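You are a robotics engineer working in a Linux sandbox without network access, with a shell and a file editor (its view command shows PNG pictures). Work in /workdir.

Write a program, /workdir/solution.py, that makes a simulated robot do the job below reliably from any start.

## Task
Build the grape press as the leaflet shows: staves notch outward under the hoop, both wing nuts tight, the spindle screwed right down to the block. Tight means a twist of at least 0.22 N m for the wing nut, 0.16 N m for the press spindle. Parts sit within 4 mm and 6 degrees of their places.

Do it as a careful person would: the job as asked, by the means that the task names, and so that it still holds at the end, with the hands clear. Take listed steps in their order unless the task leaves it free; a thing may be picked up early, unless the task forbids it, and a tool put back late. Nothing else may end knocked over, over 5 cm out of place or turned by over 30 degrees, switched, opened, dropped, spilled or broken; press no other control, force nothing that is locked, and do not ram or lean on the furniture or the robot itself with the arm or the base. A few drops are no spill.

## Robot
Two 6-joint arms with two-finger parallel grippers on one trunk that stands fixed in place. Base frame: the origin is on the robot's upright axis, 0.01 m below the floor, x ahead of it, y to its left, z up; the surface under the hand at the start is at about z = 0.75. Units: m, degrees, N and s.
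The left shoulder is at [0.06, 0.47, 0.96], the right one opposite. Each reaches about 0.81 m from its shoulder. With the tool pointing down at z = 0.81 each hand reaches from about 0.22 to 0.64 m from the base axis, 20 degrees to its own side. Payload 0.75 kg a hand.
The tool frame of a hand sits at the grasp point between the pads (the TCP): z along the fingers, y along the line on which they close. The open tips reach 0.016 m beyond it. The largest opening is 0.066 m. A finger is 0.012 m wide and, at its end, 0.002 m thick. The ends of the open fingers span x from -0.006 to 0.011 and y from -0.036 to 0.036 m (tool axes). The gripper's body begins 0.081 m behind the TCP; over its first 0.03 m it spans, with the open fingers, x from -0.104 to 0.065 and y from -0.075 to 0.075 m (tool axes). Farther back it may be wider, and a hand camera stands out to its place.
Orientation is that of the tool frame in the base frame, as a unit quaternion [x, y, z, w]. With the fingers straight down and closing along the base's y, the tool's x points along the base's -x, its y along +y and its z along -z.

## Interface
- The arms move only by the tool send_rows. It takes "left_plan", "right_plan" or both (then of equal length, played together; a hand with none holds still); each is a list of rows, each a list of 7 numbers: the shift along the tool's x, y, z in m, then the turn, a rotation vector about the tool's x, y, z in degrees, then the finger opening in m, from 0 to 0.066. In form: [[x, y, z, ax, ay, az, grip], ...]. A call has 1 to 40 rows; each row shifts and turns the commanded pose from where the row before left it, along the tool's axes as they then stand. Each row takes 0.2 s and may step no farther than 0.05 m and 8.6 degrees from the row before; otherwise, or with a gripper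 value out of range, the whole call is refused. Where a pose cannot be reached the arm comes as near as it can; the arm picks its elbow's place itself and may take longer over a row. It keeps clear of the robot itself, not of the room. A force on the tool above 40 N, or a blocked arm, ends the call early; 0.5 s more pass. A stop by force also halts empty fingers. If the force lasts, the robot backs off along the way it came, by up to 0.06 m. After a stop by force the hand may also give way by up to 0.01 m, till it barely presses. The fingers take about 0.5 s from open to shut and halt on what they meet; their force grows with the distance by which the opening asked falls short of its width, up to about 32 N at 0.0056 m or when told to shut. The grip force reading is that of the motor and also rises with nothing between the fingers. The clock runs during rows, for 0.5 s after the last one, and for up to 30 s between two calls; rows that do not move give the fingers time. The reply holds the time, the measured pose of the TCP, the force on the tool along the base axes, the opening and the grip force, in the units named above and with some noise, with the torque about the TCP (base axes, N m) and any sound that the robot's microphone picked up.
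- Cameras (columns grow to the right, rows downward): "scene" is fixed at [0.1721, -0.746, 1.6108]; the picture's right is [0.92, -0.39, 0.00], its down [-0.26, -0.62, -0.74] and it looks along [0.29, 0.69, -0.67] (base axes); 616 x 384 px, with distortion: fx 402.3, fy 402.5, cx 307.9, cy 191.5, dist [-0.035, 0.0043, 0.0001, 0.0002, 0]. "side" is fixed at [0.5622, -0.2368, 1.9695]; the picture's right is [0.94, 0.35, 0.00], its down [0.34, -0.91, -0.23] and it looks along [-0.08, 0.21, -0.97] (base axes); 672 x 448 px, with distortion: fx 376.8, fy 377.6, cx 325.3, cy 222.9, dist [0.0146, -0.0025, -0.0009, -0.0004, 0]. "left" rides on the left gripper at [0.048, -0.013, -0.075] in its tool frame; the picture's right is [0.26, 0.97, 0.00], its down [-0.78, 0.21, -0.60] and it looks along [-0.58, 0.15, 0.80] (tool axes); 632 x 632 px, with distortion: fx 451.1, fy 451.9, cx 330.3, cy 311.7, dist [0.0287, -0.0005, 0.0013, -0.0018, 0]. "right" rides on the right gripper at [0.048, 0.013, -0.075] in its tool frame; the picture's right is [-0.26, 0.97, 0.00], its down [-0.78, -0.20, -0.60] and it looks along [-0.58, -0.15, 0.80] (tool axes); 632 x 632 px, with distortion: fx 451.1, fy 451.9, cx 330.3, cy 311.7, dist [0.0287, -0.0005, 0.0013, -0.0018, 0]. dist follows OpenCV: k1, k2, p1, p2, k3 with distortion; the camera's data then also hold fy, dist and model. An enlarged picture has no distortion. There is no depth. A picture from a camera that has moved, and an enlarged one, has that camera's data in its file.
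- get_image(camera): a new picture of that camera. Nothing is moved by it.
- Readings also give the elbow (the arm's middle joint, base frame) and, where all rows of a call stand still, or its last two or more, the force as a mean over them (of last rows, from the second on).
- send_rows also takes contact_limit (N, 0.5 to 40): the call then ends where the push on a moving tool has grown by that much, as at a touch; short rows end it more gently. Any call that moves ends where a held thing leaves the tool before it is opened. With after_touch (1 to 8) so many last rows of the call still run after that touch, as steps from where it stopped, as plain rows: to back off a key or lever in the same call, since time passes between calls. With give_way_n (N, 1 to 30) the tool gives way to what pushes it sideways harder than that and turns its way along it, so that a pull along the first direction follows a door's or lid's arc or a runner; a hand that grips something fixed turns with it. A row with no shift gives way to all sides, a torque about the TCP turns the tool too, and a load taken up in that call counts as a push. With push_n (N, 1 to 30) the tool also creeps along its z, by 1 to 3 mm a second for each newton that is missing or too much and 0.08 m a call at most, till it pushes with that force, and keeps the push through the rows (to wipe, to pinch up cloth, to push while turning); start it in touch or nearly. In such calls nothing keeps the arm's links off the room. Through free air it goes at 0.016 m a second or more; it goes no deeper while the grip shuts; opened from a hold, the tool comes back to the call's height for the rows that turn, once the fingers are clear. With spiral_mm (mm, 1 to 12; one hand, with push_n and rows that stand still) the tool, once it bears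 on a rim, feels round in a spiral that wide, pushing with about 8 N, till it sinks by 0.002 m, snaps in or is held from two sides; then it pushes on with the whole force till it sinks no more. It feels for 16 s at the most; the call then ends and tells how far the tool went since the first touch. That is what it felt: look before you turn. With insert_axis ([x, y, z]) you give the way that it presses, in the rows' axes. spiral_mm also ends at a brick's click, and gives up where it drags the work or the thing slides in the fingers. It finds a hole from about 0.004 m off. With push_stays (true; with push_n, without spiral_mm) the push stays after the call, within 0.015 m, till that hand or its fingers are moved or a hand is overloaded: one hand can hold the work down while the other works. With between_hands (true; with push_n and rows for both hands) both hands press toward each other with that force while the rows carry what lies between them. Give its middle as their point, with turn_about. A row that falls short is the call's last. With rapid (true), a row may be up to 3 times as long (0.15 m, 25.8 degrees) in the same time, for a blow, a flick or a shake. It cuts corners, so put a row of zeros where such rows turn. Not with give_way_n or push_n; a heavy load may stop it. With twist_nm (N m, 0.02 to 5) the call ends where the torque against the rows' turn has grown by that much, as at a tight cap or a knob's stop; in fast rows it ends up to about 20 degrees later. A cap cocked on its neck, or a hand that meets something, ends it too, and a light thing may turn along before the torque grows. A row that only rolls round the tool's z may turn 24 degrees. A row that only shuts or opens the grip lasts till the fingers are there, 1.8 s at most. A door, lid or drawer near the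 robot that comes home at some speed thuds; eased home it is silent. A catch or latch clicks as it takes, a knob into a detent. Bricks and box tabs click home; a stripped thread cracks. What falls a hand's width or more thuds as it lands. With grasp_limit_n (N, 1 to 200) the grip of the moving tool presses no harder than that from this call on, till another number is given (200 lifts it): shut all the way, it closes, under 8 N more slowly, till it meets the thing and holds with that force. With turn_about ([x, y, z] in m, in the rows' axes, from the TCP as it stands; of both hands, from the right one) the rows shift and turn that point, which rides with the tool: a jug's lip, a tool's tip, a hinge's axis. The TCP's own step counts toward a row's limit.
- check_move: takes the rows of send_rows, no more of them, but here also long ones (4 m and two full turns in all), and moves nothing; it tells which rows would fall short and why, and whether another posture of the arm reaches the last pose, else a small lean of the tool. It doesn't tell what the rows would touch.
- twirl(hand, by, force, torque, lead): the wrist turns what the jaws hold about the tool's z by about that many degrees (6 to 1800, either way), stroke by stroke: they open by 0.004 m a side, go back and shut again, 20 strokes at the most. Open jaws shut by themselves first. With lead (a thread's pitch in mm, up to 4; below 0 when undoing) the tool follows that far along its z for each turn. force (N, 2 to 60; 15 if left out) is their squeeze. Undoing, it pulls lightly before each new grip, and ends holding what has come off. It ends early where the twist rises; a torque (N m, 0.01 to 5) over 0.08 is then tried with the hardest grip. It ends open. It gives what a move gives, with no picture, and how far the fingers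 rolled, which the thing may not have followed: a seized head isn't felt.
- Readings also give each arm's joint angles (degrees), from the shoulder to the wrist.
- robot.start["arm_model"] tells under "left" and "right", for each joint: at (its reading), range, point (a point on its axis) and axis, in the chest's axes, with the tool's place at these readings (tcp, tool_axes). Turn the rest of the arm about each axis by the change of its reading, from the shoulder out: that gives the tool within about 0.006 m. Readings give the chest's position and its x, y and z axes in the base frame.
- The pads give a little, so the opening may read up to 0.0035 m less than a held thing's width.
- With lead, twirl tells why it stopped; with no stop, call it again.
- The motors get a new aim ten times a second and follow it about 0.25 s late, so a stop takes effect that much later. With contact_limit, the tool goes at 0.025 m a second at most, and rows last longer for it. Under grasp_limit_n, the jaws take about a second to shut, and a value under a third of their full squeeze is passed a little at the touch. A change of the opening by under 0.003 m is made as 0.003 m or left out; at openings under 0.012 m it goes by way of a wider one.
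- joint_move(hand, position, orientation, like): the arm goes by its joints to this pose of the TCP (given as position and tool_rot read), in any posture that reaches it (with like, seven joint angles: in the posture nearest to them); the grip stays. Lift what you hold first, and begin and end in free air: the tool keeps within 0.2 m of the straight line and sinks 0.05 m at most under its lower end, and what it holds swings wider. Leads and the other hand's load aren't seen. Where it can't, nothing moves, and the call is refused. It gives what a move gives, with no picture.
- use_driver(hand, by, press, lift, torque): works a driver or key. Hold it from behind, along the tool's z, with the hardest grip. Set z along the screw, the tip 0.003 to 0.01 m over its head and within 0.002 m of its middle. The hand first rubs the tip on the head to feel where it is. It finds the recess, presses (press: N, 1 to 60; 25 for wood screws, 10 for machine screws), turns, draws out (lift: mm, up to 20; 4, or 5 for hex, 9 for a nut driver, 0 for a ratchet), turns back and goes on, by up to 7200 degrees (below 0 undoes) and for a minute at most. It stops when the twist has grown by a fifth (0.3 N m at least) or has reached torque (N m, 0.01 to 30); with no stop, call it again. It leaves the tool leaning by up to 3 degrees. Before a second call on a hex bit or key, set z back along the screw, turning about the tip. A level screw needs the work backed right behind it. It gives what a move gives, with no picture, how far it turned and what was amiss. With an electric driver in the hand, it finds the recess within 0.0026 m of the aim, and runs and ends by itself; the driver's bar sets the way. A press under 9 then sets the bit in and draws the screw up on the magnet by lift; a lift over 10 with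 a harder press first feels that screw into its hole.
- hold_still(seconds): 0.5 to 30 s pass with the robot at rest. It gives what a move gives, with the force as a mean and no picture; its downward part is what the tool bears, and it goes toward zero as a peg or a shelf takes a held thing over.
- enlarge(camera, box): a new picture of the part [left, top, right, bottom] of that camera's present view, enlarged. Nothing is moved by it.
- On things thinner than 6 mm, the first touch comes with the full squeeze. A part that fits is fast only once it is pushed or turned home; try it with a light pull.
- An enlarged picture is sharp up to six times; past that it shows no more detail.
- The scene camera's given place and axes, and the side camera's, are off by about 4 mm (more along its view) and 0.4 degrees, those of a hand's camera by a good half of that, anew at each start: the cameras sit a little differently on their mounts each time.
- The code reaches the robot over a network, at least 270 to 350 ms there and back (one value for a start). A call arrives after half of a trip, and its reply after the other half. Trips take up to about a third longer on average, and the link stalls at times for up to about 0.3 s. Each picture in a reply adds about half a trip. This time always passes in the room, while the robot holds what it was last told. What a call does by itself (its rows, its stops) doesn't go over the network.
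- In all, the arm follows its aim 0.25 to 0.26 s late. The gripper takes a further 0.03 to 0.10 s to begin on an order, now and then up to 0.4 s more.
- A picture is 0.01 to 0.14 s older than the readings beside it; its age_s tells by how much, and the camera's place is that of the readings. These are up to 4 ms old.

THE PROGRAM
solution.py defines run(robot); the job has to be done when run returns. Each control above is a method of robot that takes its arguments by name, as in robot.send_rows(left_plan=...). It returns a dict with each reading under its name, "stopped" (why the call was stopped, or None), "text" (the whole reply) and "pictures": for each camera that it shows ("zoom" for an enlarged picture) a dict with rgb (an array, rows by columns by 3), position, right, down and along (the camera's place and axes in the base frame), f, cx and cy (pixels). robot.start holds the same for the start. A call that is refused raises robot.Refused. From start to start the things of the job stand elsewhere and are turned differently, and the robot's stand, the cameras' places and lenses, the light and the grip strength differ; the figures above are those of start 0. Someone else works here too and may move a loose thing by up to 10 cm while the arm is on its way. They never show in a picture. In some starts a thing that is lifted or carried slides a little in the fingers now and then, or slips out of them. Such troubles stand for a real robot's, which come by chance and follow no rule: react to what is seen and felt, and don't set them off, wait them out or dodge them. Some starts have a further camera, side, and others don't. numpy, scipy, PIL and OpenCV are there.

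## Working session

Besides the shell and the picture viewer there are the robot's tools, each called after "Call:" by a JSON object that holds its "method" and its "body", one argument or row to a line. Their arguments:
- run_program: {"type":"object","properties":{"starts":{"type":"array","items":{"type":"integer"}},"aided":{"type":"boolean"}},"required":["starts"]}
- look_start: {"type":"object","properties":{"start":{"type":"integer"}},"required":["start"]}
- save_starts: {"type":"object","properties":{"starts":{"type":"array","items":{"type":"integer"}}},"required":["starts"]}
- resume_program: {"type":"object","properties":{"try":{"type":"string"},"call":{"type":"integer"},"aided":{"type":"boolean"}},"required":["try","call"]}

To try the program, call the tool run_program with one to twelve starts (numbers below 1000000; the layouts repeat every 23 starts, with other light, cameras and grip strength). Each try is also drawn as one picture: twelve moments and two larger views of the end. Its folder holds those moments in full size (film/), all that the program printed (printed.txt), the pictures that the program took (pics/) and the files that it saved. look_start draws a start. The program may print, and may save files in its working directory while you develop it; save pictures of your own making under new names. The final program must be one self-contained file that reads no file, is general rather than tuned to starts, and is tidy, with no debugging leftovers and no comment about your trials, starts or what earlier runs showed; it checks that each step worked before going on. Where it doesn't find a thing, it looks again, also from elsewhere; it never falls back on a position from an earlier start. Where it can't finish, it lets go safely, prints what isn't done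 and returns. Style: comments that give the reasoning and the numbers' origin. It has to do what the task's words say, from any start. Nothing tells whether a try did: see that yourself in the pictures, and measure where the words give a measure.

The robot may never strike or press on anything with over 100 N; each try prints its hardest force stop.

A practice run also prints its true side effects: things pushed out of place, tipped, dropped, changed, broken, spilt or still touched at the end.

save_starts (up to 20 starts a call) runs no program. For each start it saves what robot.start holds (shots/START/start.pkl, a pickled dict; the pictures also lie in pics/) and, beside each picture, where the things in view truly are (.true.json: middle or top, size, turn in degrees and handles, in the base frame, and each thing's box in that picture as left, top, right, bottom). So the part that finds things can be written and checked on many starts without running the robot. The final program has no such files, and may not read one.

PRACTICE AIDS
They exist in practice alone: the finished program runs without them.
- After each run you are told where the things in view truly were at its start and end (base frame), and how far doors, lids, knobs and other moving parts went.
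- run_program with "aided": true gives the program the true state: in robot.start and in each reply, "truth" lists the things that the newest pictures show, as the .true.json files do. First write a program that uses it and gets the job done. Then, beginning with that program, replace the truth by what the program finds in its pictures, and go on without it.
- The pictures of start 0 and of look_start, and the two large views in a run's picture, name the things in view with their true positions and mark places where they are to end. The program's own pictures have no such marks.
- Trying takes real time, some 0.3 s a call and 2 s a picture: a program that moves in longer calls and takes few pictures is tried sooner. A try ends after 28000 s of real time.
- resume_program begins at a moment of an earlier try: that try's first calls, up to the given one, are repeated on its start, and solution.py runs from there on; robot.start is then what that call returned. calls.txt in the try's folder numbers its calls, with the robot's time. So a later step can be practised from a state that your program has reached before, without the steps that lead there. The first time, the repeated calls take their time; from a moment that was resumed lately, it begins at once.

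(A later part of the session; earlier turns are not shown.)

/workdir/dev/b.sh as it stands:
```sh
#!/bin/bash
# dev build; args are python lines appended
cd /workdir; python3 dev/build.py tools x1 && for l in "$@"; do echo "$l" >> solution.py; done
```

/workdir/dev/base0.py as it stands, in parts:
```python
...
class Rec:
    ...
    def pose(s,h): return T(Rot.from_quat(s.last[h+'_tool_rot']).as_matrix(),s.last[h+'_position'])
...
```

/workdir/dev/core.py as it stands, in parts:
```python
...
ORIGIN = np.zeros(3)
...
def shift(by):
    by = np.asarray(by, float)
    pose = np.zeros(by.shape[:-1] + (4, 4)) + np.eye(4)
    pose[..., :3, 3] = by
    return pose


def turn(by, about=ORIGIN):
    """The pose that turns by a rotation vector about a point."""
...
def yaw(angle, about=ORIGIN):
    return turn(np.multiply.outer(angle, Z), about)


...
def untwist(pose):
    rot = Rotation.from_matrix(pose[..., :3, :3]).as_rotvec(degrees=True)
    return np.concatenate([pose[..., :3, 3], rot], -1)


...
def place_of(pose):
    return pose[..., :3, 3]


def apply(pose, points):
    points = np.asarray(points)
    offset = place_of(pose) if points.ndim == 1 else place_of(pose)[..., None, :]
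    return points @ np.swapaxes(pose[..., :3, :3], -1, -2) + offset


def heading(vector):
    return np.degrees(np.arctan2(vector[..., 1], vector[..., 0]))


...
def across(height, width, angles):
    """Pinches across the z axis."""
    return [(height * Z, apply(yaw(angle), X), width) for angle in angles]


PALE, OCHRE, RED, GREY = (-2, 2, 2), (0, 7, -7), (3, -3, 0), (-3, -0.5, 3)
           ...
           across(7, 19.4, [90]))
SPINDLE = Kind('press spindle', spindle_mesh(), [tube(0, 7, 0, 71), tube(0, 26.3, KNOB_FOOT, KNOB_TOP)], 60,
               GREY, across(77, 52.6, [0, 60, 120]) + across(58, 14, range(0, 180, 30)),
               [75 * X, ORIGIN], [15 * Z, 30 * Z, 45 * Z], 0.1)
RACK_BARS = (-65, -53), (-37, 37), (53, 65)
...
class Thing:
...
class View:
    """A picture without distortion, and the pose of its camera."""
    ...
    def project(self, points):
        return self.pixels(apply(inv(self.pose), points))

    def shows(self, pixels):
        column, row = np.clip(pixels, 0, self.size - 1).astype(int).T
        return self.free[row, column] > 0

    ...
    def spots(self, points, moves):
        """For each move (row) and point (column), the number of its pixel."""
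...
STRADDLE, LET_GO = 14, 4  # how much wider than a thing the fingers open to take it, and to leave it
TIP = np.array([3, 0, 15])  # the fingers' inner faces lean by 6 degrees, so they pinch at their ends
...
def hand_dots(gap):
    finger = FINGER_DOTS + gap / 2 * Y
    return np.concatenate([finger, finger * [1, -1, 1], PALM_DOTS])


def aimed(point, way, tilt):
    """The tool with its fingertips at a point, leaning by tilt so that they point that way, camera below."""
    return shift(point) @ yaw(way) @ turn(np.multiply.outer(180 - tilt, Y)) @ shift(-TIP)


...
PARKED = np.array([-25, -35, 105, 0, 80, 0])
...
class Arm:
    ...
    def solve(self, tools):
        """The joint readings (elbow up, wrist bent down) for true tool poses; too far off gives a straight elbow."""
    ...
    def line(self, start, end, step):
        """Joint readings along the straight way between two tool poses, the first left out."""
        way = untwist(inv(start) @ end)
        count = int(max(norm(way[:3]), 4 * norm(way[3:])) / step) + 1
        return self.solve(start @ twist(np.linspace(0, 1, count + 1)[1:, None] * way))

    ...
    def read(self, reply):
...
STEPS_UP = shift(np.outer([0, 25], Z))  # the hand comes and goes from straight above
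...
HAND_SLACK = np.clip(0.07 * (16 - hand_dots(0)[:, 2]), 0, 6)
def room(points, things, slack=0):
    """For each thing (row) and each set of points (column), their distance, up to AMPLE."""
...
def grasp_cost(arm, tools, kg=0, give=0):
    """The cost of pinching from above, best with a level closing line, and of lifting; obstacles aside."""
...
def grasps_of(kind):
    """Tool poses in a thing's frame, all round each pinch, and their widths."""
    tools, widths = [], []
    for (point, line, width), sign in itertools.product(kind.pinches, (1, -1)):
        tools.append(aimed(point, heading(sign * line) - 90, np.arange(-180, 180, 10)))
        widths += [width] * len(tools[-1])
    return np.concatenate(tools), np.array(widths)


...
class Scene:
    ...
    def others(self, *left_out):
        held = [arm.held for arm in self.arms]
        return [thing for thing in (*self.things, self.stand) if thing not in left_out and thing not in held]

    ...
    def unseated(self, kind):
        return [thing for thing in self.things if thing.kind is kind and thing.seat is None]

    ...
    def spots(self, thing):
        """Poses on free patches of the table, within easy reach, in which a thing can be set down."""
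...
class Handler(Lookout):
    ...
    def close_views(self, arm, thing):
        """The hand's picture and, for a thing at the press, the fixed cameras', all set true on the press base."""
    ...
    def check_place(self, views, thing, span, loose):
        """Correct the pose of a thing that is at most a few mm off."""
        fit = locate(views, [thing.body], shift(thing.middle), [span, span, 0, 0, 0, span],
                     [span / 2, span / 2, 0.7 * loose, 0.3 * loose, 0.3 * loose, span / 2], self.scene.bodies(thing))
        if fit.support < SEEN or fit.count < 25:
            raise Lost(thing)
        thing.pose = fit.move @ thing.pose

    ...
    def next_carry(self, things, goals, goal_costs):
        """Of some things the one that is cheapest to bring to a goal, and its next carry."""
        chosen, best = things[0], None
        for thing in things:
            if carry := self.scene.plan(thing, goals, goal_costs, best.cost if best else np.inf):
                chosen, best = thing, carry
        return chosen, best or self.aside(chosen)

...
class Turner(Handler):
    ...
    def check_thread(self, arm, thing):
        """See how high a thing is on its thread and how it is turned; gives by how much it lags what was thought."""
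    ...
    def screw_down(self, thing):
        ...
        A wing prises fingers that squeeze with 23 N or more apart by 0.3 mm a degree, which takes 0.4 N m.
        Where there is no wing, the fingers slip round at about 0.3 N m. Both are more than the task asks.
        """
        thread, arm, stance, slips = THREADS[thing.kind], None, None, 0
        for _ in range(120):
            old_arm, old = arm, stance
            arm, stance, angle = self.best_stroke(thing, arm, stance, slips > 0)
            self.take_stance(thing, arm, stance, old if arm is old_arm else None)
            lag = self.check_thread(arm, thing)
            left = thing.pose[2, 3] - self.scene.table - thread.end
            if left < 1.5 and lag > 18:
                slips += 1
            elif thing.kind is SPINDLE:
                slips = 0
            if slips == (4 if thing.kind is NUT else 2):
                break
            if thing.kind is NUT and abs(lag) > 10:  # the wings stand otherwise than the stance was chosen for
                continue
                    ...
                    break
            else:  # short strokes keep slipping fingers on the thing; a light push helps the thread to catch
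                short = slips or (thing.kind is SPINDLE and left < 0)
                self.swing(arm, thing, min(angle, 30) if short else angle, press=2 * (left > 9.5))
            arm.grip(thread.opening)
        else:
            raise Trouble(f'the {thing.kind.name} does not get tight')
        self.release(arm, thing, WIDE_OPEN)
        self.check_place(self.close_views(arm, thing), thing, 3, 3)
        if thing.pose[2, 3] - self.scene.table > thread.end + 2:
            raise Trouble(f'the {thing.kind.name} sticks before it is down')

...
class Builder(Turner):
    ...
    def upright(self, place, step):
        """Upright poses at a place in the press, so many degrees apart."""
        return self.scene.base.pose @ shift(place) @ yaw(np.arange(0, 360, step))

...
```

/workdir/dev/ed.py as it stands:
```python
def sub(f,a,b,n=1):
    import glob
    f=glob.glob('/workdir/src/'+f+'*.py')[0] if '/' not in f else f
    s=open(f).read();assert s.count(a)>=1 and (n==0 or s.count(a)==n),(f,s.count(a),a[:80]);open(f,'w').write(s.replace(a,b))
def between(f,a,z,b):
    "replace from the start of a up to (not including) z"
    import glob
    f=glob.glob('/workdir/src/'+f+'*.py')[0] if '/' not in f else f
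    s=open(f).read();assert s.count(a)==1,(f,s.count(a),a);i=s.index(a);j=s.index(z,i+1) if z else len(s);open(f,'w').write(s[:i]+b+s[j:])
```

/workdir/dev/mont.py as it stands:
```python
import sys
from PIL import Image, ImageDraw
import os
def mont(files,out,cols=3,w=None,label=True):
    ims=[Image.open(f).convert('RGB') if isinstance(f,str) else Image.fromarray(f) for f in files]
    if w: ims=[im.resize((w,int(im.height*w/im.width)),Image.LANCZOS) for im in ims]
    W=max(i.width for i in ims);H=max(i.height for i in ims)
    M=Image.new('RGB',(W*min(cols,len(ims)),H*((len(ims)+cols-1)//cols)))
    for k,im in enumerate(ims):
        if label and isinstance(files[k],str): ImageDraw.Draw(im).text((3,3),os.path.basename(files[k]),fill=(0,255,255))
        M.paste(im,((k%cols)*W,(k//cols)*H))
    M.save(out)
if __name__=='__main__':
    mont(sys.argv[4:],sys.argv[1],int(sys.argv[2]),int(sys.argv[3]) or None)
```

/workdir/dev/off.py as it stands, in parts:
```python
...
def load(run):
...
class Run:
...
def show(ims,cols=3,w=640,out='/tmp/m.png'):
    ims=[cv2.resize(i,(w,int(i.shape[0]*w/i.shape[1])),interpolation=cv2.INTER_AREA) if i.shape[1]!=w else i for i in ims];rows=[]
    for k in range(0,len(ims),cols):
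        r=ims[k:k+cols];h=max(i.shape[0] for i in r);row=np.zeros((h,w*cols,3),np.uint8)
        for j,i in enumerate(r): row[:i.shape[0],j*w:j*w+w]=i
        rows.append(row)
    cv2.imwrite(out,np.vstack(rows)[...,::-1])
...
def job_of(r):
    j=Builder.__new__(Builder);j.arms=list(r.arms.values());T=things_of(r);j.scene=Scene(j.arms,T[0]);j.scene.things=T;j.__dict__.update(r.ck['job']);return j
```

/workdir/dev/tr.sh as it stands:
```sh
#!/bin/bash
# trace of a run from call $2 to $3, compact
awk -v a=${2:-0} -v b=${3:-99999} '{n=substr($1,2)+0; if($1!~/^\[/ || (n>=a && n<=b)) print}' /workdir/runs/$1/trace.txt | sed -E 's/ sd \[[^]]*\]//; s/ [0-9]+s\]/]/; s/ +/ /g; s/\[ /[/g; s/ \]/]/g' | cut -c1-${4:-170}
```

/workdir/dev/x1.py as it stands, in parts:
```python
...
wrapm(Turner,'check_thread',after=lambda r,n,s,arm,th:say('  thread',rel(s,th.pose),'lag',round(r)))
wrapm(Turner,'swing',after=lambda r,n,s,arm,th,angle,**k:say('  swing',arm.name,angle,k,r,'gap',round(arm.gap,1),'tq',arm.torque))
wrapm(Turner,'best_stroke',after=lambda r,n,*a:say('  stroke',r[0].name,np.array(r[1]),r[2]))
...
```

```bash
cd /workdir; dev/tr.sh 028_start5 0 9999 140 | grep -vE "settle True|grip 58|check_thread" | awk '!(/check_hold/ && prev==$1){print} {prev=/check_hold/?$1:""}' | sed -E "s/\{'press': //; s/ tq.*//" | awk '/stroke/{printf "\n%s",$0;next} /thread|swing|grip 0/{$1="";printf "%s",$0;next} {printf "\n%s",$0}' | cut -c1-170
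```

```text
[1] resume diff [-0. 0. 0. -0.1 0. 0.]
[1] resume diff [0. -0. 0. 0. 0. 0.]
[667] inspected wing nut [-30.8 -355.3 0.3 0.2 72.8]
[667] TAKE wing nut right 19.4 [0. 0. 7.] tilt 50 cost 2.5 goal 8 at [-30.8 -355.3 0.3 0.2 72.8] ([0.501, -0.259, 0.761], 79.0, 0, [0.75, 0.
[670] check_place sup 0.58 n 172 [-0.5 -1. 0.5 -0.1 0. -1.9]
[672] check_place sup 0.66 n 155 [0. -0.5 -0. -0.1 0. -0.3] grip 0 gap 18.2
[677] check_hold sup 0.44 n 125 [-1.2 -0.1 -0.7 -0.1 -0.4 0.2]
[682] check_hold sup 0.70 n 276 [-0.8 -0.3 1.9 0.6 -0.1 -0.3]
[688] lower [-0.1 0.8 -0.6 -0. -0.2 0.] swing right 100 2} False gap 17.6
[693] check_hold sup 0.41 n 196 [-0.1 0.1 0.9 -0. 0.2 -0.9]
[693] misfit [0.2 -0.2 1.7 86.]
[693] START NUT True 16
[695] grip 33.1 gap 33.6
[699] LEFT [0.7 -106.1 189.5 0.7 -3.9]
[699] stroke right [-265 50 17 8] 95 thread [-0.2 -105.2 190.7 0. -0.] lag 0 grip 0 gap 40.8 swing right 95 np.int64(0)} False gap 40.8
[706] stroke right [-265 50 10 3] 100 thread [-0.4 -105.7 189.9 0. -100.1] lag -5 grip 0 gap 18.4 swing right 100 np.int64(0)} False gap 17.8
[711] stroke right [-270 45 17 8] 90 thread [-0.8 -106.1 190. 0. 157.1] lag -3 grip 0 gap 39.6
[715] ! send_rows stopped in row 30 (right hand): the held thing left the tool; the commanded pose is now the measured one swing right 90 np.int64(0)} False gap 17.2
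[716] stroke right [-265 50 10 3] 100 thread [-0.9 -106.5 189.4 0. 25.1] lag -50
[719] stroke left [0 50 10 3] 95 thread [-1.1 -106.3 188.9 0. 32.1] lag 7 grip 0 gap 18.4 swing left 95 np.int64(0)} False gap 18.4
[728] stroke right [-265 50 10 3] 100 thread [-0.8 -106.6 188.9 0. -76.7] lag -14
[733] stroke right [-265 50 10 3] 100 thread [-0.7 -106.7 188.8 0. -76.3] lag 0 grip 0 gap 18.2 swing right 100 np.int64(0)} False gap 18.0
[738] stroke right [-265 50 17 8] 100 thread [-0.9 -106.9 188.6 0. -175.3] lag 1 grip 0 gap 40.8 swing right 100 np.int64(0)} False gap 40.8
[744] stroke right [-265 50 10 3] 100 thread [-0.7 -107. 188.2 0. 84.2] lag -1 grip 0 gap 18.4 swing right 100 np.int64(0)} False gap 18.0
[751] stroke right [-265 50 17 8] 100 thread [-0.5 -107. 187.9 0. -16.7] lag -1 grip 0 gap 40.2 swing right 100 np.int64(0)} False gap 40.2
[758] stroke right [-270 50 10 3] 95 thread [-0.6 -106.9 187.4 0. -117.4] lag -1 grip 0 gap 18.0 swing right 95 np.int64(0)} False gap 17.8
[764] stroke right [-285 50 17 8] 80 thread [-1.2 -106.7 187.1 0. 148.8] lag 1 grip 0 gap 40.8 swing right 80 np.int64(0)} False gap 40.8
[769] stroke right [-265 50 10 3] 100 thread [-0.6 -107.1 186.6 0. 69.5] lag 0 grip 0 gap 18.2 swing right 100 np.int64(0)} False gap 18.0
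[774] stroke right [-280 50 17 8] 85 thread [-0.9 -106.8 186.1 0. -30.3] lag 0 grip 0 gap 40.4 swing right 85 np.int64(0)} False gap 40.2
[779] stroke right [-270 50 10 3] 95 thread [-0.8 -107. 185.9 0. -115.9] lag -1 grip 0 gap 18.2 swing right 95 np.int64(0)} False gap 18.0
[784] stroke right [-280 50 17 8] 85 thread [-1. -106.8 185.4 0. 149.2] lag 0 grip 0 gap 40.4 swing right 85 np.int64(0)} False gap 40.4
[789] stroke right [-270 50 10 3] 95 thread [-0.9 -106.9 185. 0. 66.] lag 2 grip 0 gap 18.4 swing right 95 np.int64(0)} False gap 18.4
[794] stroke right [-280 50 17 8] 85 thread [-1.1 -106.7 184.7 0. -30.] lag -1 grip 0 gap 40.4 swing right 85 np.int64(0)} False gap 40.4
[799] stroke right [-270 50 10 3] 95 thread [-0.7 -106.9 184.2 0. -115.6] lag -1 grip 0 gap 18.2 swing right 95 np.int64(0)} False gap 18.0
[804] stroke right [-280 50 17 8] 85 thread [-0.9 -106.9 184. 0. 149.8] lag 0 grip 0 gap 40.4 swing right 85 np.int64(0)} False gap 40.4
[809] stroke right [-270 50 10 3] 95 thread [-0.8 -107.2 184. 0. 64.7] lag 0 grip 0 gap 17.8 swing right 95 np.int64(0)} False gap 17.8
[814] stroke right [-280 50 17 8] 85 thread [-0.9 -106.7 183.5 0. -29.4] lag 1 grip 0 gap 40.4 swing right 85 np.int64(0)} False gap 40.4
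[819] stroke right [-270 50 10 3] 95 thread [-0.8 -106.9 182.3 0. -114.6] lag -1 grip 0 gap 17.8 swing right 95 {'piece': 8} False gap 17.6
[835] stroke right [-280 50 17 8] 85 thread [-1. -106.9 182.3 0. 150.8] lag 0 grip 0 gap 40.6 swing right 85 np.int64(0)} False gap 40.8
[840] stroke right [-270 50 10 3] 95 thread [-0.7 -106.8 182.4 0. 83.3] lag 16
[842] stroke right [-265 50 10 3] 100 thread [-0.6 -106.8 182.1 0. 83.] lag 0 grip 0 gap 18.4 swing right 100 {'piece': 8} True gap 23.0
[854] grip 66.0 gap 66.0
[858] check_place sup 0.32 n 227 [0.5 1.7 -0.6 0.4 0.1 3.8]
[858] LOST wing nut [-0.6 -106.8 181.8 0. 27.] ['screw_down', 'check_place']
[872] find_askew sup 0.40 n 333 [-1.4 -0.7 -3.8 -1.3 2. 34.]
[872] find_askew sup 0.75 n 340 [0.6 1.9 -0.1 -1. -1. 46.8]
[872] STOCK 14 cpu 28
[872] FOUND wing nut [0.5 -105.2 181.7 1.4 73.8] ([0.503, -0.007, 0.942], 81.0, 0, [0.931, 0.954])
[872] stroke right [-265 50 10 3] 100 thread [-0.5 -105.2 181.9 0. 74.1] lag 4 grip 0 gap 18.8 swing right 100 {'piece': 8} True gap 22.4
[885] grip 66.0 gap 66.0
[889] check_place sup 0.29 n 240 [0.8 0.1 -0.4 -0.7 0.3 1.8]
[889] LOST wing nut [-0.5 -105.2 181.6 0. 19.1] ['screw_down', 'check_place']
[903] find_askew sup 0.41 n 335 [-1.8 -0.7 -3.2 -3.1 1.3 28.4]
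[903] find_askew sup 0.75 n 342 [0.7 0.2 0.2 -1.5 -0.6 52.5]
[903] STOCK 14 cpu 31
[903] FOUND wing nut [0.4 -105.3 181.8 1.5 71.6] ([0.503, -0.007, 0.942], 79.0, 0, [0.931, 0.954])
[903] stroke right [-265 50 10 3] 100 thread [-0.7 -105.4 181.9 0. 72.] lag 2 grip 0 gap 18.2 swing right 100 {'piece': 8} True gap 22.0
[916] grip 66.0 gap 66.0
[920] check_place sup 0.28 n 223 [1.4 -0.1 -0.7 0. -0.3 -1.4]
[920] LOST wing nut [-0.7 -105.4 181.7 0. 16.] ['screw_down', 'check_place']
[934] find_askew sup 0.45 n 348 [-2.1 -1.2 -2. -0.1 1. 81.9]
[934] find_askew sup 0.75 n 343 [0.8 0.5 0.2 -1.8 -0.6 53.9]
[934] STOCK 14 cpu 34
[934] FOUND wing nut [0.4 -105.3 181.9 1.8 69.9] ([0.503, -0.007, 0.942], 77.0, 0, [0.931, 0.954])
[934] stroke right [-265 50 10 3] 100 thread [-0.5 -105.2 181.7 0. 70.6] lag 1 grip 0 gap 18.4 swing right 100 {'piece': 8} True gap 21.4
[947] grip 66.0 gap 66.0
[951] check_place sup 0.33 n 216 [0.3 0.1 -0.1 0. -0.1 -3.3]
[951] CKPT wing nut real 1577 cpu 35
[955] inspected wing nut [-139. -453.2 0.6 0. 14.9]
[955] TAKE wing nut right 19.4 [0. 0. 7.] tilt 0 cost 10.1 goal None at [-139. -453.2 0.6 0. 14.9] ([0.405, -0.368, 0.761], -159.0, 0, [0.75
[958] check_place sup 0.55 n 170 [-0.2 0.2 -0.1 0. 0. -0.6]
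[960] check_place sup 0.60 n 202 [0.1 0.3 0.7 0.1 0. 0.7] grip 0 gap 18.6
[963] check_hold sup 0.60 n 165 [0.2 -0.1 0.6 0.3 -0.2 0.7]
[963] PUT wing nut [-190. -198.4 0. 0. 98.9] gap 18.6
[966] check_hold sup 0.67 n 170 [0.5 -0.1 -0.9 -0.1 -0.5 0.3]
[968] lower [1.2 -1.2 1.7 -0.2 -0.3 0.3]
[969] check_hold sup 0.72 n 167 [0. 0. -0.1 0.1 -0.4 0.2]
[969] misfit [1.7 1.8 0.7 0.]
[969] put True 6
[971] grip 34.1 gap 34.6
[978] inspected wing nut [-188.5 -196. 1. 0.1 99.6]
[978] TAKE wing nut left 19.4 [0. 0. 7.] tilt 30 cost 0.6 goal 20 at [-188.5 -196. 1. 0.1 99.6] ([0.326, -0.119, 0.761], -74.0, 0, [0.75, 0.
[981] check_place sup 0.72 n 177 [-0.2 0.4 0.4 0.2 -0.1 0.8]
[983] check_place sup 0.69 n 186 [-0.4 0.6 -0.1 -0.1 0. -0.7] grip 0 gap 18.0
[991] check_hold sup 0.74 n 146 [-0.3 0.2 -0.1 0.1 -0.1 -0.1]
[996] check_hold sup 0.65 n 182 [-0.5 -0. 0.6 -0.5 -0.5 -0.1]
[999] lower [-0.2 0.1 0.5 -0.2 0.2 -0.2] swing left 130 2} False gap 17.6
[1004] check_hold sup 0.43 n 262 [0.4 0.4 1.5 -0.5 0.9 -0.8]
[1004] misfit [0.2 -0.6 0.7 51.1]
[1004] START NUT True 13
[1006] grip 33.1 gap 33.6
[1010] LEFT [0.2 105.1 189.5 0.6 44.]
[1010] stroke left [-325 25 10 3] 180 thread [-0.5 104.6 190.1 0. 43.2] lag 3 grip 0 gap 18.4 swing left 180 np.int64(0)} False gap 18.2
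[1017] stroke left [-320 30 10 3] 180 thread [-0.7 104.2 189.7 0. -133.9] lag 2 grip 0 gap 17.8 swing left 180 np.int64(0)} False gap 17.6
[1024] stroke left [-320 30 10 3] 180 thread [-0.9 104.1 189.1 0. 49.1] lag 3 grip 0 gap 18.0 swing left 180 np.int64(0)} False gap 18.0
[1030] stroke left [-315 30 10 3] 180 thread [-0.9 104.5 188.4 0. -128.9] lag 1 grip 0 gap 17.8 swing left 180 np.int64(0)} False gap 17.6
[1036] stroke left [-315 30 10 3] 180 thread [-0.6 104.1 187.6 0. 54.1] lag 2 grip 0 gap 17.6 swing left 180 np.int64(0)} False gap 17.6
[1042] stroke left [-310 30 10 3] 180 thread [-0.4 104.2 186.9 0. -125.7] lag 0 grip 0 gap 18.0 swing left 180 np.int64(0)} False gap 17.6
[1048] stroke left [-310 30 10 3] 180 thread [-0.6 104. 186.1 0. 58.7] lag 4 grip 0 gap 17.6 swing left 180 np.int64(0)} False gap 17.6
[1054] stroke left [-305 30 10 3] 180 thread [-0.4 103.8 185.3 0. -119.8] lag 1 grip 0 gap 17.6 swing left 180 np.int64(0)} False gap 17.4
[1060] stroke left [-305 30 10 3] 180 thread [-0.6 103.8 184.5 0. 63.9] lag 3 grip 0 gap 17.6 swing left 180 np.int64(0)} False gap 17.6
[1066] stroke left [-300 30 10 3] 180 thread [-0.4 103.8 183.9 0. -113.4] lag 2 grip 0 gap 17.8 swing left 180 np.int64(0)} False gap 17.6
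[1072] stroke left [-300 30 10 3] 180 thread [-0.3 103.6 183. 0. 68.9] lag 2 grip 0 gap 17.8 swing left 180 {'piece': 8} False gap 17.6
[1099] stroke left [-295 30 10 3] 180 thread [-0.3 103.8 182.4 0. -108.] lag 2 grip 0 gap 17.6 swing left 180 {'piece': 8} True gap 21.8
[1121] grip 66.0 gap 66.0
[1125] check_place sup 0.47 n 313 [0.4 1.5 -1.1 -0.6 -0.3 1.3]
[1125] CKPT wing nut real 2042 cpu 60
[1127] END real 2046 cpu 60
```

```bash
cd /workdir; grep "piece" runs/028_start5/trace.txt | cut -c1-120; grep -E "^\[(84[3-9]|85[0-3]) " runs/028_start5/trace.txt | head -0; cat > dev/t1.py <<'EOF'
from off import *
r=Run('028_start5');j=job_of(r);sc=j.scene
print([(i+661,q['right_torque'][2],q['right_finger_gap']) for n,k,q,i in r.L if 843<i<854 and 'right_torque' in q])
for a in j.arms: a.joints=PARKED+0.
th=sc.unseated(SPINDLE)[0];print(untwist(inv(r.base)@th.pose),th.pose)
G,W=grasps_of(SPINDLE);a=j.arms[1];c=grasp_cost(a,th.pose@G,.1)
for k in np.argsort(c)[:np.isfinite(c).sum()][:25]:
    pts=apply(STEPS_UP@th.pose@G[k],hand_dots(min(W[k]+STRADDLE,66)))
    print(W[k],c[k].round(1),(th.pose@G[k])[2,1].round(2),'own',room(pts,[th],HAND_SLACK/2).min().round(1),'table',((pts[0,:,2]-HAND_SLACK).min()-sc.table).round(1),'others',room(pts,sc.others(th),HAND_SLACK).min().round(1))
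print(len(sc.spots(th)))
EOF
dev/py t1.py
```

```text
[834 1536s]   swing right 95 {'piece': 8} False gap 17.6 tq [ 0.3 -0.   0.3]
[852 1582s]   swing right 100 {'piece': 8} True gap 23.0 tq [0.5 0.2 0.9]
[883 1641s]   swing right 100 {'piece': 8} True gap 22.4 tq [ 0.5 -0.1  0.7]
[914 1700s]   swing right 100 {'piece': 8} True gap 22.0 tq [0.4 0.2 0.7]
[945 1759s]   swing right 100 {'piece': 8} True gap 21.4 tq [0.4 0.1 0.6]
[1098 2152s]   swing left 180 {'piece': 8} False gap 17.6 tq [-0.1 -0.3  0.3]
[1119 2195s]   swing left 180 {'piece': 8} True gap 21.8 tq [ 0.4 -0.8  1.2]
[(1506, -0.19, 0.0184), (1507, 0.44, 0.0182), (1508, 0.43, 0.0176), (1509, 0.39, 0.0176), (1510, 0.42, 0.0176), (1511, 0.79, 0.0186), (1512, 0.68, 0.0206), (1513, 0.88, 0.023), (1514, 0.67, 0.0228)]
[  47.29 -279.86    6.5    69.35   34.32   44.62] [[   0.52   -0.22    0.83  564.62]
 [   0.85    0.13   -0.5  -175.56]
 [  -0.      0.97    0.26  758.1 ]
 [   0.      0.      0.      1.  ]]
14.0 0.3 -0.0 own 3.2 table 16.8 others -6.2
14.0 0.5 -0.0 own 3.9 table 16.3 others -7.3
52.6 0.7 -0.0 own 6.7 table 21.3 others -2.6
52.6 0.9 -0.0 own 6.7 table 21.7 others -1.9
14.0 1.0 -0.0 own 4.6 table -2.6 others -8.4
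52.6 1.1 -0.0 own 6.7 table 2.3 others -4.8
14.0 1.2 -0.0 own 2.5 table 17.3 others -5.0
52.6 2.8 -0.0 own 6.7 table 22.2 others -0.1
14.0 4.4 0.0 own 2.1 table 17.6 others -5.9
14.0 4.7 0.0 own 2.8 table 9.9 others -6.2
14.0 4.8 -0.0 own 2.0 table 17.9 others -3.3
52.6 5.1 0.0 own 6.7 table 14.8 others -2.8
52.6 5.7 0.0 own 6.7 table 22.5 others -1.6
14.0 5.9 0.0 own 3.6 table -17.3 others -7.1
52.6 6.0 0.0 own 6.7 table -12.4 others -4.2
14.0 6.4 0.0 own 1.5 table 18.3 others -4.7
14.0 7.4 0.0 own 4.3 table -43.5 others -8.0
52.6 7.4 0.0 own 6.7 table -38.6 others -6.7
52.6 9.0 -0.0 own 6.7 table 22.8 others 0.5
52.6 10.0 0.0 own 6.7 table 23.2 others 0.0
144
```

```bash
cd /workdir; rm -f /tmp/m.png; cat > dev/t2.py <<'EOF'
from off import *
ims=[]
for s in range(23):
    best=None
    for st in (s,s+23):
      for c in ('side','scene','right'):
        f=f'/workdir/shots/{st}/pics/000_{c}'
        if not os.path.exists(f+'.png'): continue
        T=json.load(open(f+'.true.json'));T=T if isinstance(T,list) else [v for v in T.values() if isinstance(v,list)][0]
        for t in T:
            if t['name']=='press spindle':
                b=[v for k,v in t.items() if 'box' in k][0];b=b if isinstance(b,list) else list(b.values())[0];a=(b[2]-b[0])*(b[3]-b[1])
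                if not best or a>best[0]: best=a,f,b
    if best:
        a,f,b=best;im=cv2.imread(f+'.png')[...,::-1];h=int(max(b[2]-b[0],b[3]-b[1])*1.2);x,y=int((b[0]+b[2])/2),int((b[1]+b[3])/2)
        im=np.pad(im,((h,h),(h,h),(0,0)))[y:y+2*h,x:x+2*h];im=cv2.resize(im,(200,200),interpolation=cv2.INTER_CUBIC);cv2.putText(im,str(s),(3,14),0,.5,(0,255,255));ims.append(im)
show(ims,8,200)
EOF
dev/py t2.py
```

```text
Traceback (most recent call last):
  File "/workdir/dev/t2.py", line 12, in <module>
    b=[v for k,v in t.items() if 'box' in k][0];b=b if isinstance(b,list) else list(b.values())[0];a=(b[2]-b[0])*(b[3]-b[1])
      ~~~~~~~~~~~~~~~~~~~~~~~~~~~~~~~~~~~~~~^^^
IndexError: list index out of range
```

View /tmp/m.png

```text
The path /tmp/m.png does not exist. Please provide a valid path.
```

```bash
cd /workdir; python3 - <<'EOF'
s=open('dev/t2.py').read()
s=s.replace("b=[v for k,v in t.items() if 'box' in k][0];b=b if isinstance(b,list) else list(b.values())[0];","v=View(pickle.load(open(f'/workdir/shots/{st}/start.pkl','rb'))['pictures'][c]);p=np.array(t['centre'])*1000;u=v.project(p);k=40*v.f/norm(p-place_of(v.pose))*v.shows(u[None])[0];b=[*(u-k),*(u+k)];")
open('dev/t2.py','w').write(s)
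EOF
dev/py t2.py
```

```text
(no output)
```

View /tmp/m.png

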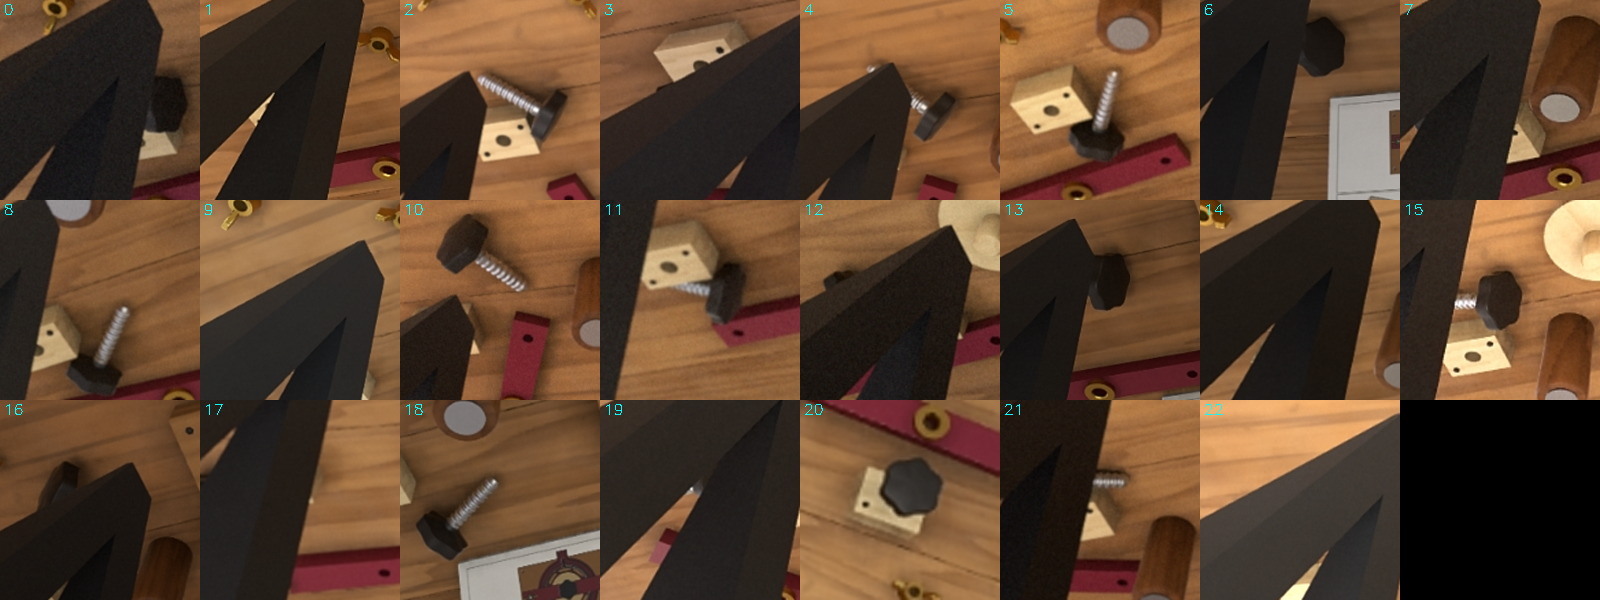

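```bash
cd /workdir; cat > /tmp/e.py <<'EOF'
import sys;sys.path.insert(0,'/workdir/dev')
from ed import *
sub('p1','''               GREY, across(77, 52.6, [0, 60, 120]) + across(58, 14, range(0, 180, 30)),
''','''               GREY, across(77, 52.6, [0, 60, 120]) + across(58, 14, range(0, 180, 20)) + across(42, 14, range(0, 180, 20))
               + [(apply(yaw(angle), (17, 0, 77)), Z, 14) for angle in range(0, 360, 30)],
''')
sub('p4','''        tools.append(aimed(point, heading(sign * line) - 90, np.arange(-180, 180, 10)))
''','''        frame = shift(point) @ yaw(heading(sign * line) - 90) @ turn(90 * sign * line[2] * X)
        tools.append(frame @ aimed(ORIGIN, 0, np.arange(-180, 180, 10)))
''')
sub('p7','''        self.check_place(self.close_views(arm, thing), thing, 3, 3)
''','''        self.check_thread(arm, thing)
''')
sub('/workdir/dev/x1.py',"angle,k,r,","angle,*[a for a in k if k[a]],r,")
EOF
python3 /tmp/e.py && dev/b.sh; cat > dev/t1.py <<'EOF'
from off import *
for run in ('028_start5','026_start0','026_start1','026_start3'):
    r=Run(run,98 if '026' in run else None);j=job_of(r);sc=j.scene
    for a in j.arms: a.joints=PARKED+0.
    if '026' in run: sc.things=[t for t in sc.things if t.kind is SPINDLE or not t.kind.pinches]+[Thing(t.kind,r.base@inv(B)@t.pose,t.seat) for t in done]
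    else: B=r.base;done=[t for t in sc.things if t.seat is not None]
    th=sc.unseated(SPINDLE)[0];goals=j.upright([0,0,161.3],10)
    for i in range(3):
        t=time.time();_,c=j.next_carry([th],goals,0)
        print(run,round(time.time()-t,1),c.arm.name,c.width,apply(c.grasp,TIP),round(c.cost,1),c.goal,place_of(c.target),c.arm.solve(th.pose@c.grasp).round(),c.arm.solve(c.target@c.grasp).round());th.pose=c.target
        if c.goal is not None: break
EOF
dev/py t1.py; (while true; do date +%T; free -m | sed -n 2p; ps -eo rss,pcpu,cmd --sort=-rss | head -4 | cut -c1-100; sleep 60; done > /tmp/mon.txt 2>&1 &)
```

```text
028_start5 0.8 right 14.0 [ 8.5  14.72 77.  ] 13.4 None [269.33 -35.8  757.03] [ 26.  51.  61.  -2.  43. -37.] [  57.   43.   79.   28.   49. -115.]
028_start5 0.1 left 52.6 [ 0.  0. 77.] 3.0 9 [487.65  97.63 912.89] [51. 39. 90. 32. 47. 87.] [ 56.  26.  79. -53.  59.  82.]
026_start0 0.1 right 52.6 [ 0.  0. 77.] 6.9 24 [501.84  49.61 917.74] [ 34.  41.  84. -23.  56. -34.] [ 37.  42.  56.  59.  50. -79.]
026_start1 0.1 right 52.6 [ 0.  0. 77.] 5.9 17 [546.56 -29.86 903.16] [ 10.  29. 109.  25.  19. 145.] [ 31.  37.  60.  49.  55. -67.]
026_start3 0.1 right 52.6 [ 0.  0. 77.] 3.3 18 [485.95 -96.22 896.83] [-14.  45.  80.  29.  62.  63.] [ 26.  25.  84.  55.  55. -87.]
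```

Call:
{"method": "run_program", "body": {
  "starts": [0,2,3,6,20],
  "aided": true
}}

```text
start 0: the program ran to its end; ended at 2930 s after 1519 calls; force stops 1, the hardest at 40 N; side effects: none; picture: runs/029_start0/film.png
truly, at the start (base frame, m): oak stave middle [0.621, 0.494, 0.797], turned -146.0 degrees; oak stave middle [0.477, 0.391, 0.797], turned 177.0 degrees; oak stave middle [0.474, 0.326, 0.797], turned 177.0 degrees; oak stave middle [0.386, 0.227, 0.797], turned 55.0 degrees; oak stave middle [0.746, 0.49, 0.797], turned 73.0 degrees; oak stave middle [0.567, 0.386, 0.797], turned 177.0 degrees; oak stave middle [0.563, 0.321, 0.797], turned 177.0 degrees; oak stave middle [0.668, 0.208, 0.797], turned 56.0 degrees; iron hoop middle [0.693, 0.353, 0.757], turned -82.0 degrees; pressing plate middle [0.325, -0.058, 0.77], turned -65.0 degrees; pressing block middle [0.529, -0.184, 0.792], turned -65.0 degrees; press beam middle [0.641, -0.332, 0.761], turned -85.0 degrees; wing nut middle [0.303, -0.242, 0.761], turned 141.0 degrees; wing nut middle [0.401, -0.303, 0.761], turned 139.0 degrees; press spindle middle [0.505, -0.289, 0.767], turned -140.0 degrees
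truly, at the end (base frame, m): oak stave middle [0.468, 0.087, 0.833], turned 132.0 degrees; oak stave middle [0.501, -0.009, 0.833], turned -94.0 degrees; oak stave middle [0.463, 0.01, 0.833], turned -139.0 degrees; oak stave middle [0.541, 0.005, 0.833], turned -48.0 degrees; oak stave middle [0.559, 0.043, 0.833], turned -2.0 degrees; oak stave middle [0.45, 0.049, 0.833], turned 177.0 degrees; oak stave middle [0.545, 0.083, 0.833], turned 42.0 degrees; oak stave middle [0.507, 0.101, 0.833], turned 88.0 degrees; iron hoop middle [0.507, 0.046, 0.874], turned 86.0 degrees; pressing plate middle [0.502, 0.046, 0.824], turned -68.0 degrees; pressing block middle [0.503, 0.047, 0.858], turned -26.0 degrees; press beam middle [0.505, 0.047, 0.926], turned -93.0 degrees; wing nut middle [0.509, 0.151, 0.942], turned 0.0 degrees; wing nut middle [0.498, -0.058, 0.942], turned 83.0 degrees; press spindle middle [0.505, 0.047, 0.942], turned -92.0 degrees
lost oak stave 517
lost wing nut 1130
lost wing nut 1175
The press is built.

start 2: the program ran to its end; ended at 1051 s after 658 calls; force stops 0; side effects: none; picture: runs/029_start2/film.png
truly, at the start (base frame, m): oak stave middle [0.515, 0.287, 0.782], turned -28.0 degrees; oak stave middle [0.347, 0.28, 0.782], turned -132.0 degrees; oak stave middle [0.386, 0.158, 0.782], turned -136.0 degrees; oak stave middle [0.378, 0.058, 0.782], turned 10.0 degrees; oak stave middle [0.508, 0.395, 0.782], turned 32.0 degrees; oak stave middle [0.627, 0.202, 0.782], turned 173.0 degrees; oak stave middle [0.619, 0.138, 0.782], turned 173.0 degrees; oak stave middle [0.612, 0.073, 0.782], turned 173.0 degrees; iron hoop middle [0.75, 0.184, 0.741], turned -9.0 degrees; pressing plate middle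 [0.534, -0.617, 0.755], turned -76.0 degrees; pressing block middle [0.685, -0.336, 0.777], turned 119.0 degrees; press beam middle [0.766, -0.444, 0.745], turned -173.0 degrees; wing nut middle [0.446, -0.361, 0.746], turned -158.0 degrees; wing nut middle [0.405, -0.468, 0.746], turned -60.0 degrees; press spindle middle [0.522, -0.45, 0.751], turned -178.0 degrees
truly, at the end (base frame, m): oak stave middle [0.585, -0.098, 0.818], turned 39.0 degrees; oak stave middle [0.508, -0.089, 0.818], turned 127.0 degrees; oak stave middle [0.488, -0.126, 0.818], turned 173.0 degrees; oak stave middle [0.536, -0.187, 0.818], turned -97.0 degrees; oak stave middle [0.499, -0.167, 0.818], turned -142.0 degrees; oak stave middle [0.597, -0.139, 0.818], turned -7.0 degrees; oak stave middle [0.549, -0.078, 0.818], turned 84.0 degrees; oak stave middle [0.576, -0.176, 0.818], turned -52.0 degrees; iron hoop middle [0.75, 0.184, 0.741], turned -9.0 degrees; pressing plate middle [0.543, -0.133, 0.809], turned 46.0 degrees; pressing block middle [0.685, -0.336, 0.777], turned 119.0 degrees; press beam middle [0.766, -0.444, 0.745], turned -173.0 degrees; wing nut middle [0.446, -0.361, 0.746], turned -158.0 degrees; wing nut middle [0.405, -0.468, 0.746], turned -60.0 degrees; press spindle middle [0.522, -0.45, 0.751], turned -178.0 degrees
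Stopped: no hand can carry the iron hoop from where it is. Not done: the hoop, the block, the beam, the wing nuts, the spindle.

start 3: the program ran to its end; ended at 1182 s after 709 calls; force stops 0; side effects: none; picture: runs/029_start3/film.png
truly, at the start (base frame, m): oak stave middle [0.429, 0.333, 0.782], turned -146.0 degrees; oak stave middle [0.299, 0.231, 0.782], turned -106.0 degrees; oak stave middle [0.4, 0.253, 0.782], turned 96.0 degrees; oak stave middle [0.456, 0.116, 0.782], turned 176.0 degrees; oak stave middle [0.573, 0.385, 0.782], turned -111.0 degrees; oak stave middle [0.555, 0.239, 0.782], turned 176.0 degrees; oak stave middle [0.551, 0.174, 0.782], turned 176.0 degrees; oak stave middle [0.546, 0.109, 0.782], turned 176.0 degrees; iron hoop middle [0.716, 0.203, 0.741], turned -13.0 degrees; pressing plate middle [0.624, -0.19, 0.755], turned 66.0 degrees; pressing block middle [0.598, -0.305, 0.777], turned 92.0 degrees; press beam middle [0.689, -0.507, 0.745], turned -106.0 degrees; wing nut middle [0.359, -0.27, 0.746], turned -50.0 degrees; wing nut middle [0.282, -0.554, 0.746], turned -12.0 degrees; press spindle middle [0.552, -0.46, 0.752], turned 86.0 degrees
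truly, at the end (base frame, m): oak stave middle [0.482, -0.154, 0.818], turned -95.0 degrees; oak stave middle [0.291, -0.005, 0.752], turned -75.0 degrees; oak stave middle [0.541, -0.103, 0.818], turned -4.0 degrees; oak stave middle [0.431, -0.096, 0.818], turned 176.0 degrees; oak stave middle [0.45, -0.058, 0.818], turned 131.0 degrees; oak stave middle [0.444, -0.136, 0.818], turned -139.0 degrees; oak stave middle [0.528, -0.064, 0.818], turned 42.0 degrees; oak stave middle [0.49, -0.045, 0.818], turned 85.0 degrees; iron hoop middle [0.716, 0.203, 0.741], turned -13.0 degrees; pressing plate middle [0.486, -0.1, 0.809], turned 59.0 degrees; pressing block middle [0.598, -0.305, 0.777], turned 92.0 degrees; press beam middle [0.689, -0.507, 0.745], turned -106.0 degrees; wing nut middle [0.359, -0.27, 0.746], turned -50.0 degrees; wing nut middle [0.282, -0.554, 0.746], turned -12.0 degrees; press spindle middle [0.552, -0.46, 0.752], turned 86.0 degrees
lost oak stave 572
Stopped: no grasp brings the oak stave to its place. Not done: the staves, the hoop, the block, the beam, the wing nuts, the spindle.

start 6: the program ran to its end; ended at 2074 s after 1139 calls; force stops 0; side effects: none; picture: runs/029_start6/film.png
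truly, at the start (base frame, m): oak stave middle [0.565, 0.461, 0.792], turned 142.0 degrees; oak stave middle [0.534, 0.35, 0.792], turned 173.0 degrees; oak stave middle [0.46, 0.227, 0.792], turned -103.0 degrees; oak stave middle [0.36, 0.279, 0.792], turned -77.0 degrees; oak stave middle [0.696, 0.428, 0.792], turned 88.0 degrees; oak stave middle [0.623, 0.339, 0.792], turned 173.0 degrees; oak stave middle [0.615, 0.275, 0.792], turned 173.0 degrees; oak stave middle [0.607, 0.21, 0.792], turned 173.0 degrees; iron hoop middle [0.731, 0.258, 0.751], turned -22.0 degrees; pressing plate middle [0.478, -0.26, 0.765], turned 88.0 degrees; pressing block middle [0.395, -0.146, 0.787], turned 119.0 degrees; press beam middle [0.408, -0.508, 0.755], turned 153.0 degrees; wing nut middle [0.504, -0.182, 0.756], turned -22.0 degrees; wing nut middle [0.365, -0.237, 0.756], turned 8.0 degrees; press spindle middle [0.585, -0.308, 0.762], turned -74.0 degrees
truly, at the end (base frame, m): oak stave middle [0.58, 0.038, 0.828], turned 38.0 degrees; oak stave middle [0.544, 0.057, 0.828], turned 83.0 degrees; oak stave middle [0.592, -0.002, 0.828], turned -8.0 degrees; oak stave middle [0.572, -0.039, 0.828], turned -52.0 degrees; oak stave middle [0.531, -0.05, 0.828], turned -96.0 degrees; oak stave middle [0.494, -0.03, 0.828], turned -142.0 degrees; oak stave middle [0.483, 0.011, 0.828], turned 172.0 degrees; oak stave middle [0.504, 0.047, 0.828], turned 128.0 degrees; iron hoop middle [0.539, 0.002, 0.869], turned 83.0 degrees; pressing plate middle [0.538, 0.005, 0.819], turned 46.0 degrees; pressing block middle [0.538, 0.005, 0.853], turned -151.0 degrees; press beam middle [0.538, 0.005, 0.92], turned 83.0 degrees; wing nut middle [0.55, 0.109, 0.945],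 turned 60.0 degrees; wing nut middle [0.525, -0.1, 0.937], turned 58.0 degrees; press spindle middle [0.585, -0.308, 0.762], turned -74.0 degrees
Stopped: no hand can carry the wing nut from where it is. Not done: the wing nuts, the spindle.

start 20: the program ran to its end; ended at 935 s after 587 calls; force stops 0; side effects: none; picture: runs/029_start20/film.png
truly, at the start (base frame, m): oak stave middle [0.446, 0.47, 0.788], turned -105.0 degrees; oak stave middle [0.425, 0.312, 0.788], turned 103.0 degrees; oak stave middle [0.541, 0.243, 0.788], turned -173.0 degrees; oak stave middle [0.51, 0.218, 0.788], turned 25.0 degrees; oak stave middle [0.698, 0.431, 0.788], turned 114.0 degrees; oak stave middle [0.623, 0.318, 0.788], turned -173.0 degrees; oak stave middle [0.631, 0.253, 0.788], turned -173.0 degrees; oak stave middle [0.728, 0.13, 0.788], turned 108.0 degrees; iron hoop middle [0.746, 0.29, 0.748], turned 7.0 degrees; pressing plate middle [0.515, -0.215, 0.761], turned 155.0 degrees; pressing block middle [0.769, -0.195, 0.783], turned -24.0 degrees; press beam middle [0.799, -0.369, 0.752], turned 94.0 degrees; wing nut middle [0.417, -0.232, 0.752], turned 66.0 degrees; wing nut middle [0.648, -0.417, 0.752], turned 99.0 degrees; press spindle middle [0.713, -0.364, 0.782], turned 97.0 degrees
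truly, at the end (base frame, m): oak stave middle [0.612, 0.027, 0.825], turned 97.0 degrees; oak stave middle [0.575, 0.007, 0.825], turned 141.0 degrees; oak stave middle [0.584, -0.071, 0.825], turned -128.0 degrees; oak stave middle [0.563, -0.034, 0.825], turned -173.0 degrees; oak stave middle [0.625, -0.082, 0.825], turned -83.0 degrees; oak stave middle [0.623, 0.318, 0.788], turned -173.0 degrees; oak stave middle [0.288, -0.006, 0.789], turned 0.0 degrees; oak stave middle [0.728, 0.13, 0.788], turned 108.0 degrees; iron hoop middle [0.746, 0.29, 0.748], turned 7.0 degrees; pressing plate middle [0.618, -0.027, 0.816], turned -155.0 degrees; pressing block middle [0.769, -0.195, 0.783], turned -24.0 degrees; press beam middle [0.799, -0.369, 0.752], turned 94.0 degrees; wing nut middle [0.417, -0.232, 0.752], turned 66.0 degrees; wing nut middle [0.648, -0.417, 0.752], turned 99.0 degrees; press spindle middle [0.713, -0.364, 0.782], turned 97.0 degrees
Stopped: no grasp brings the oak stave to its place. Not done: the staves, the hoop, the block, the beam, the wing nuts, the spindle.
```

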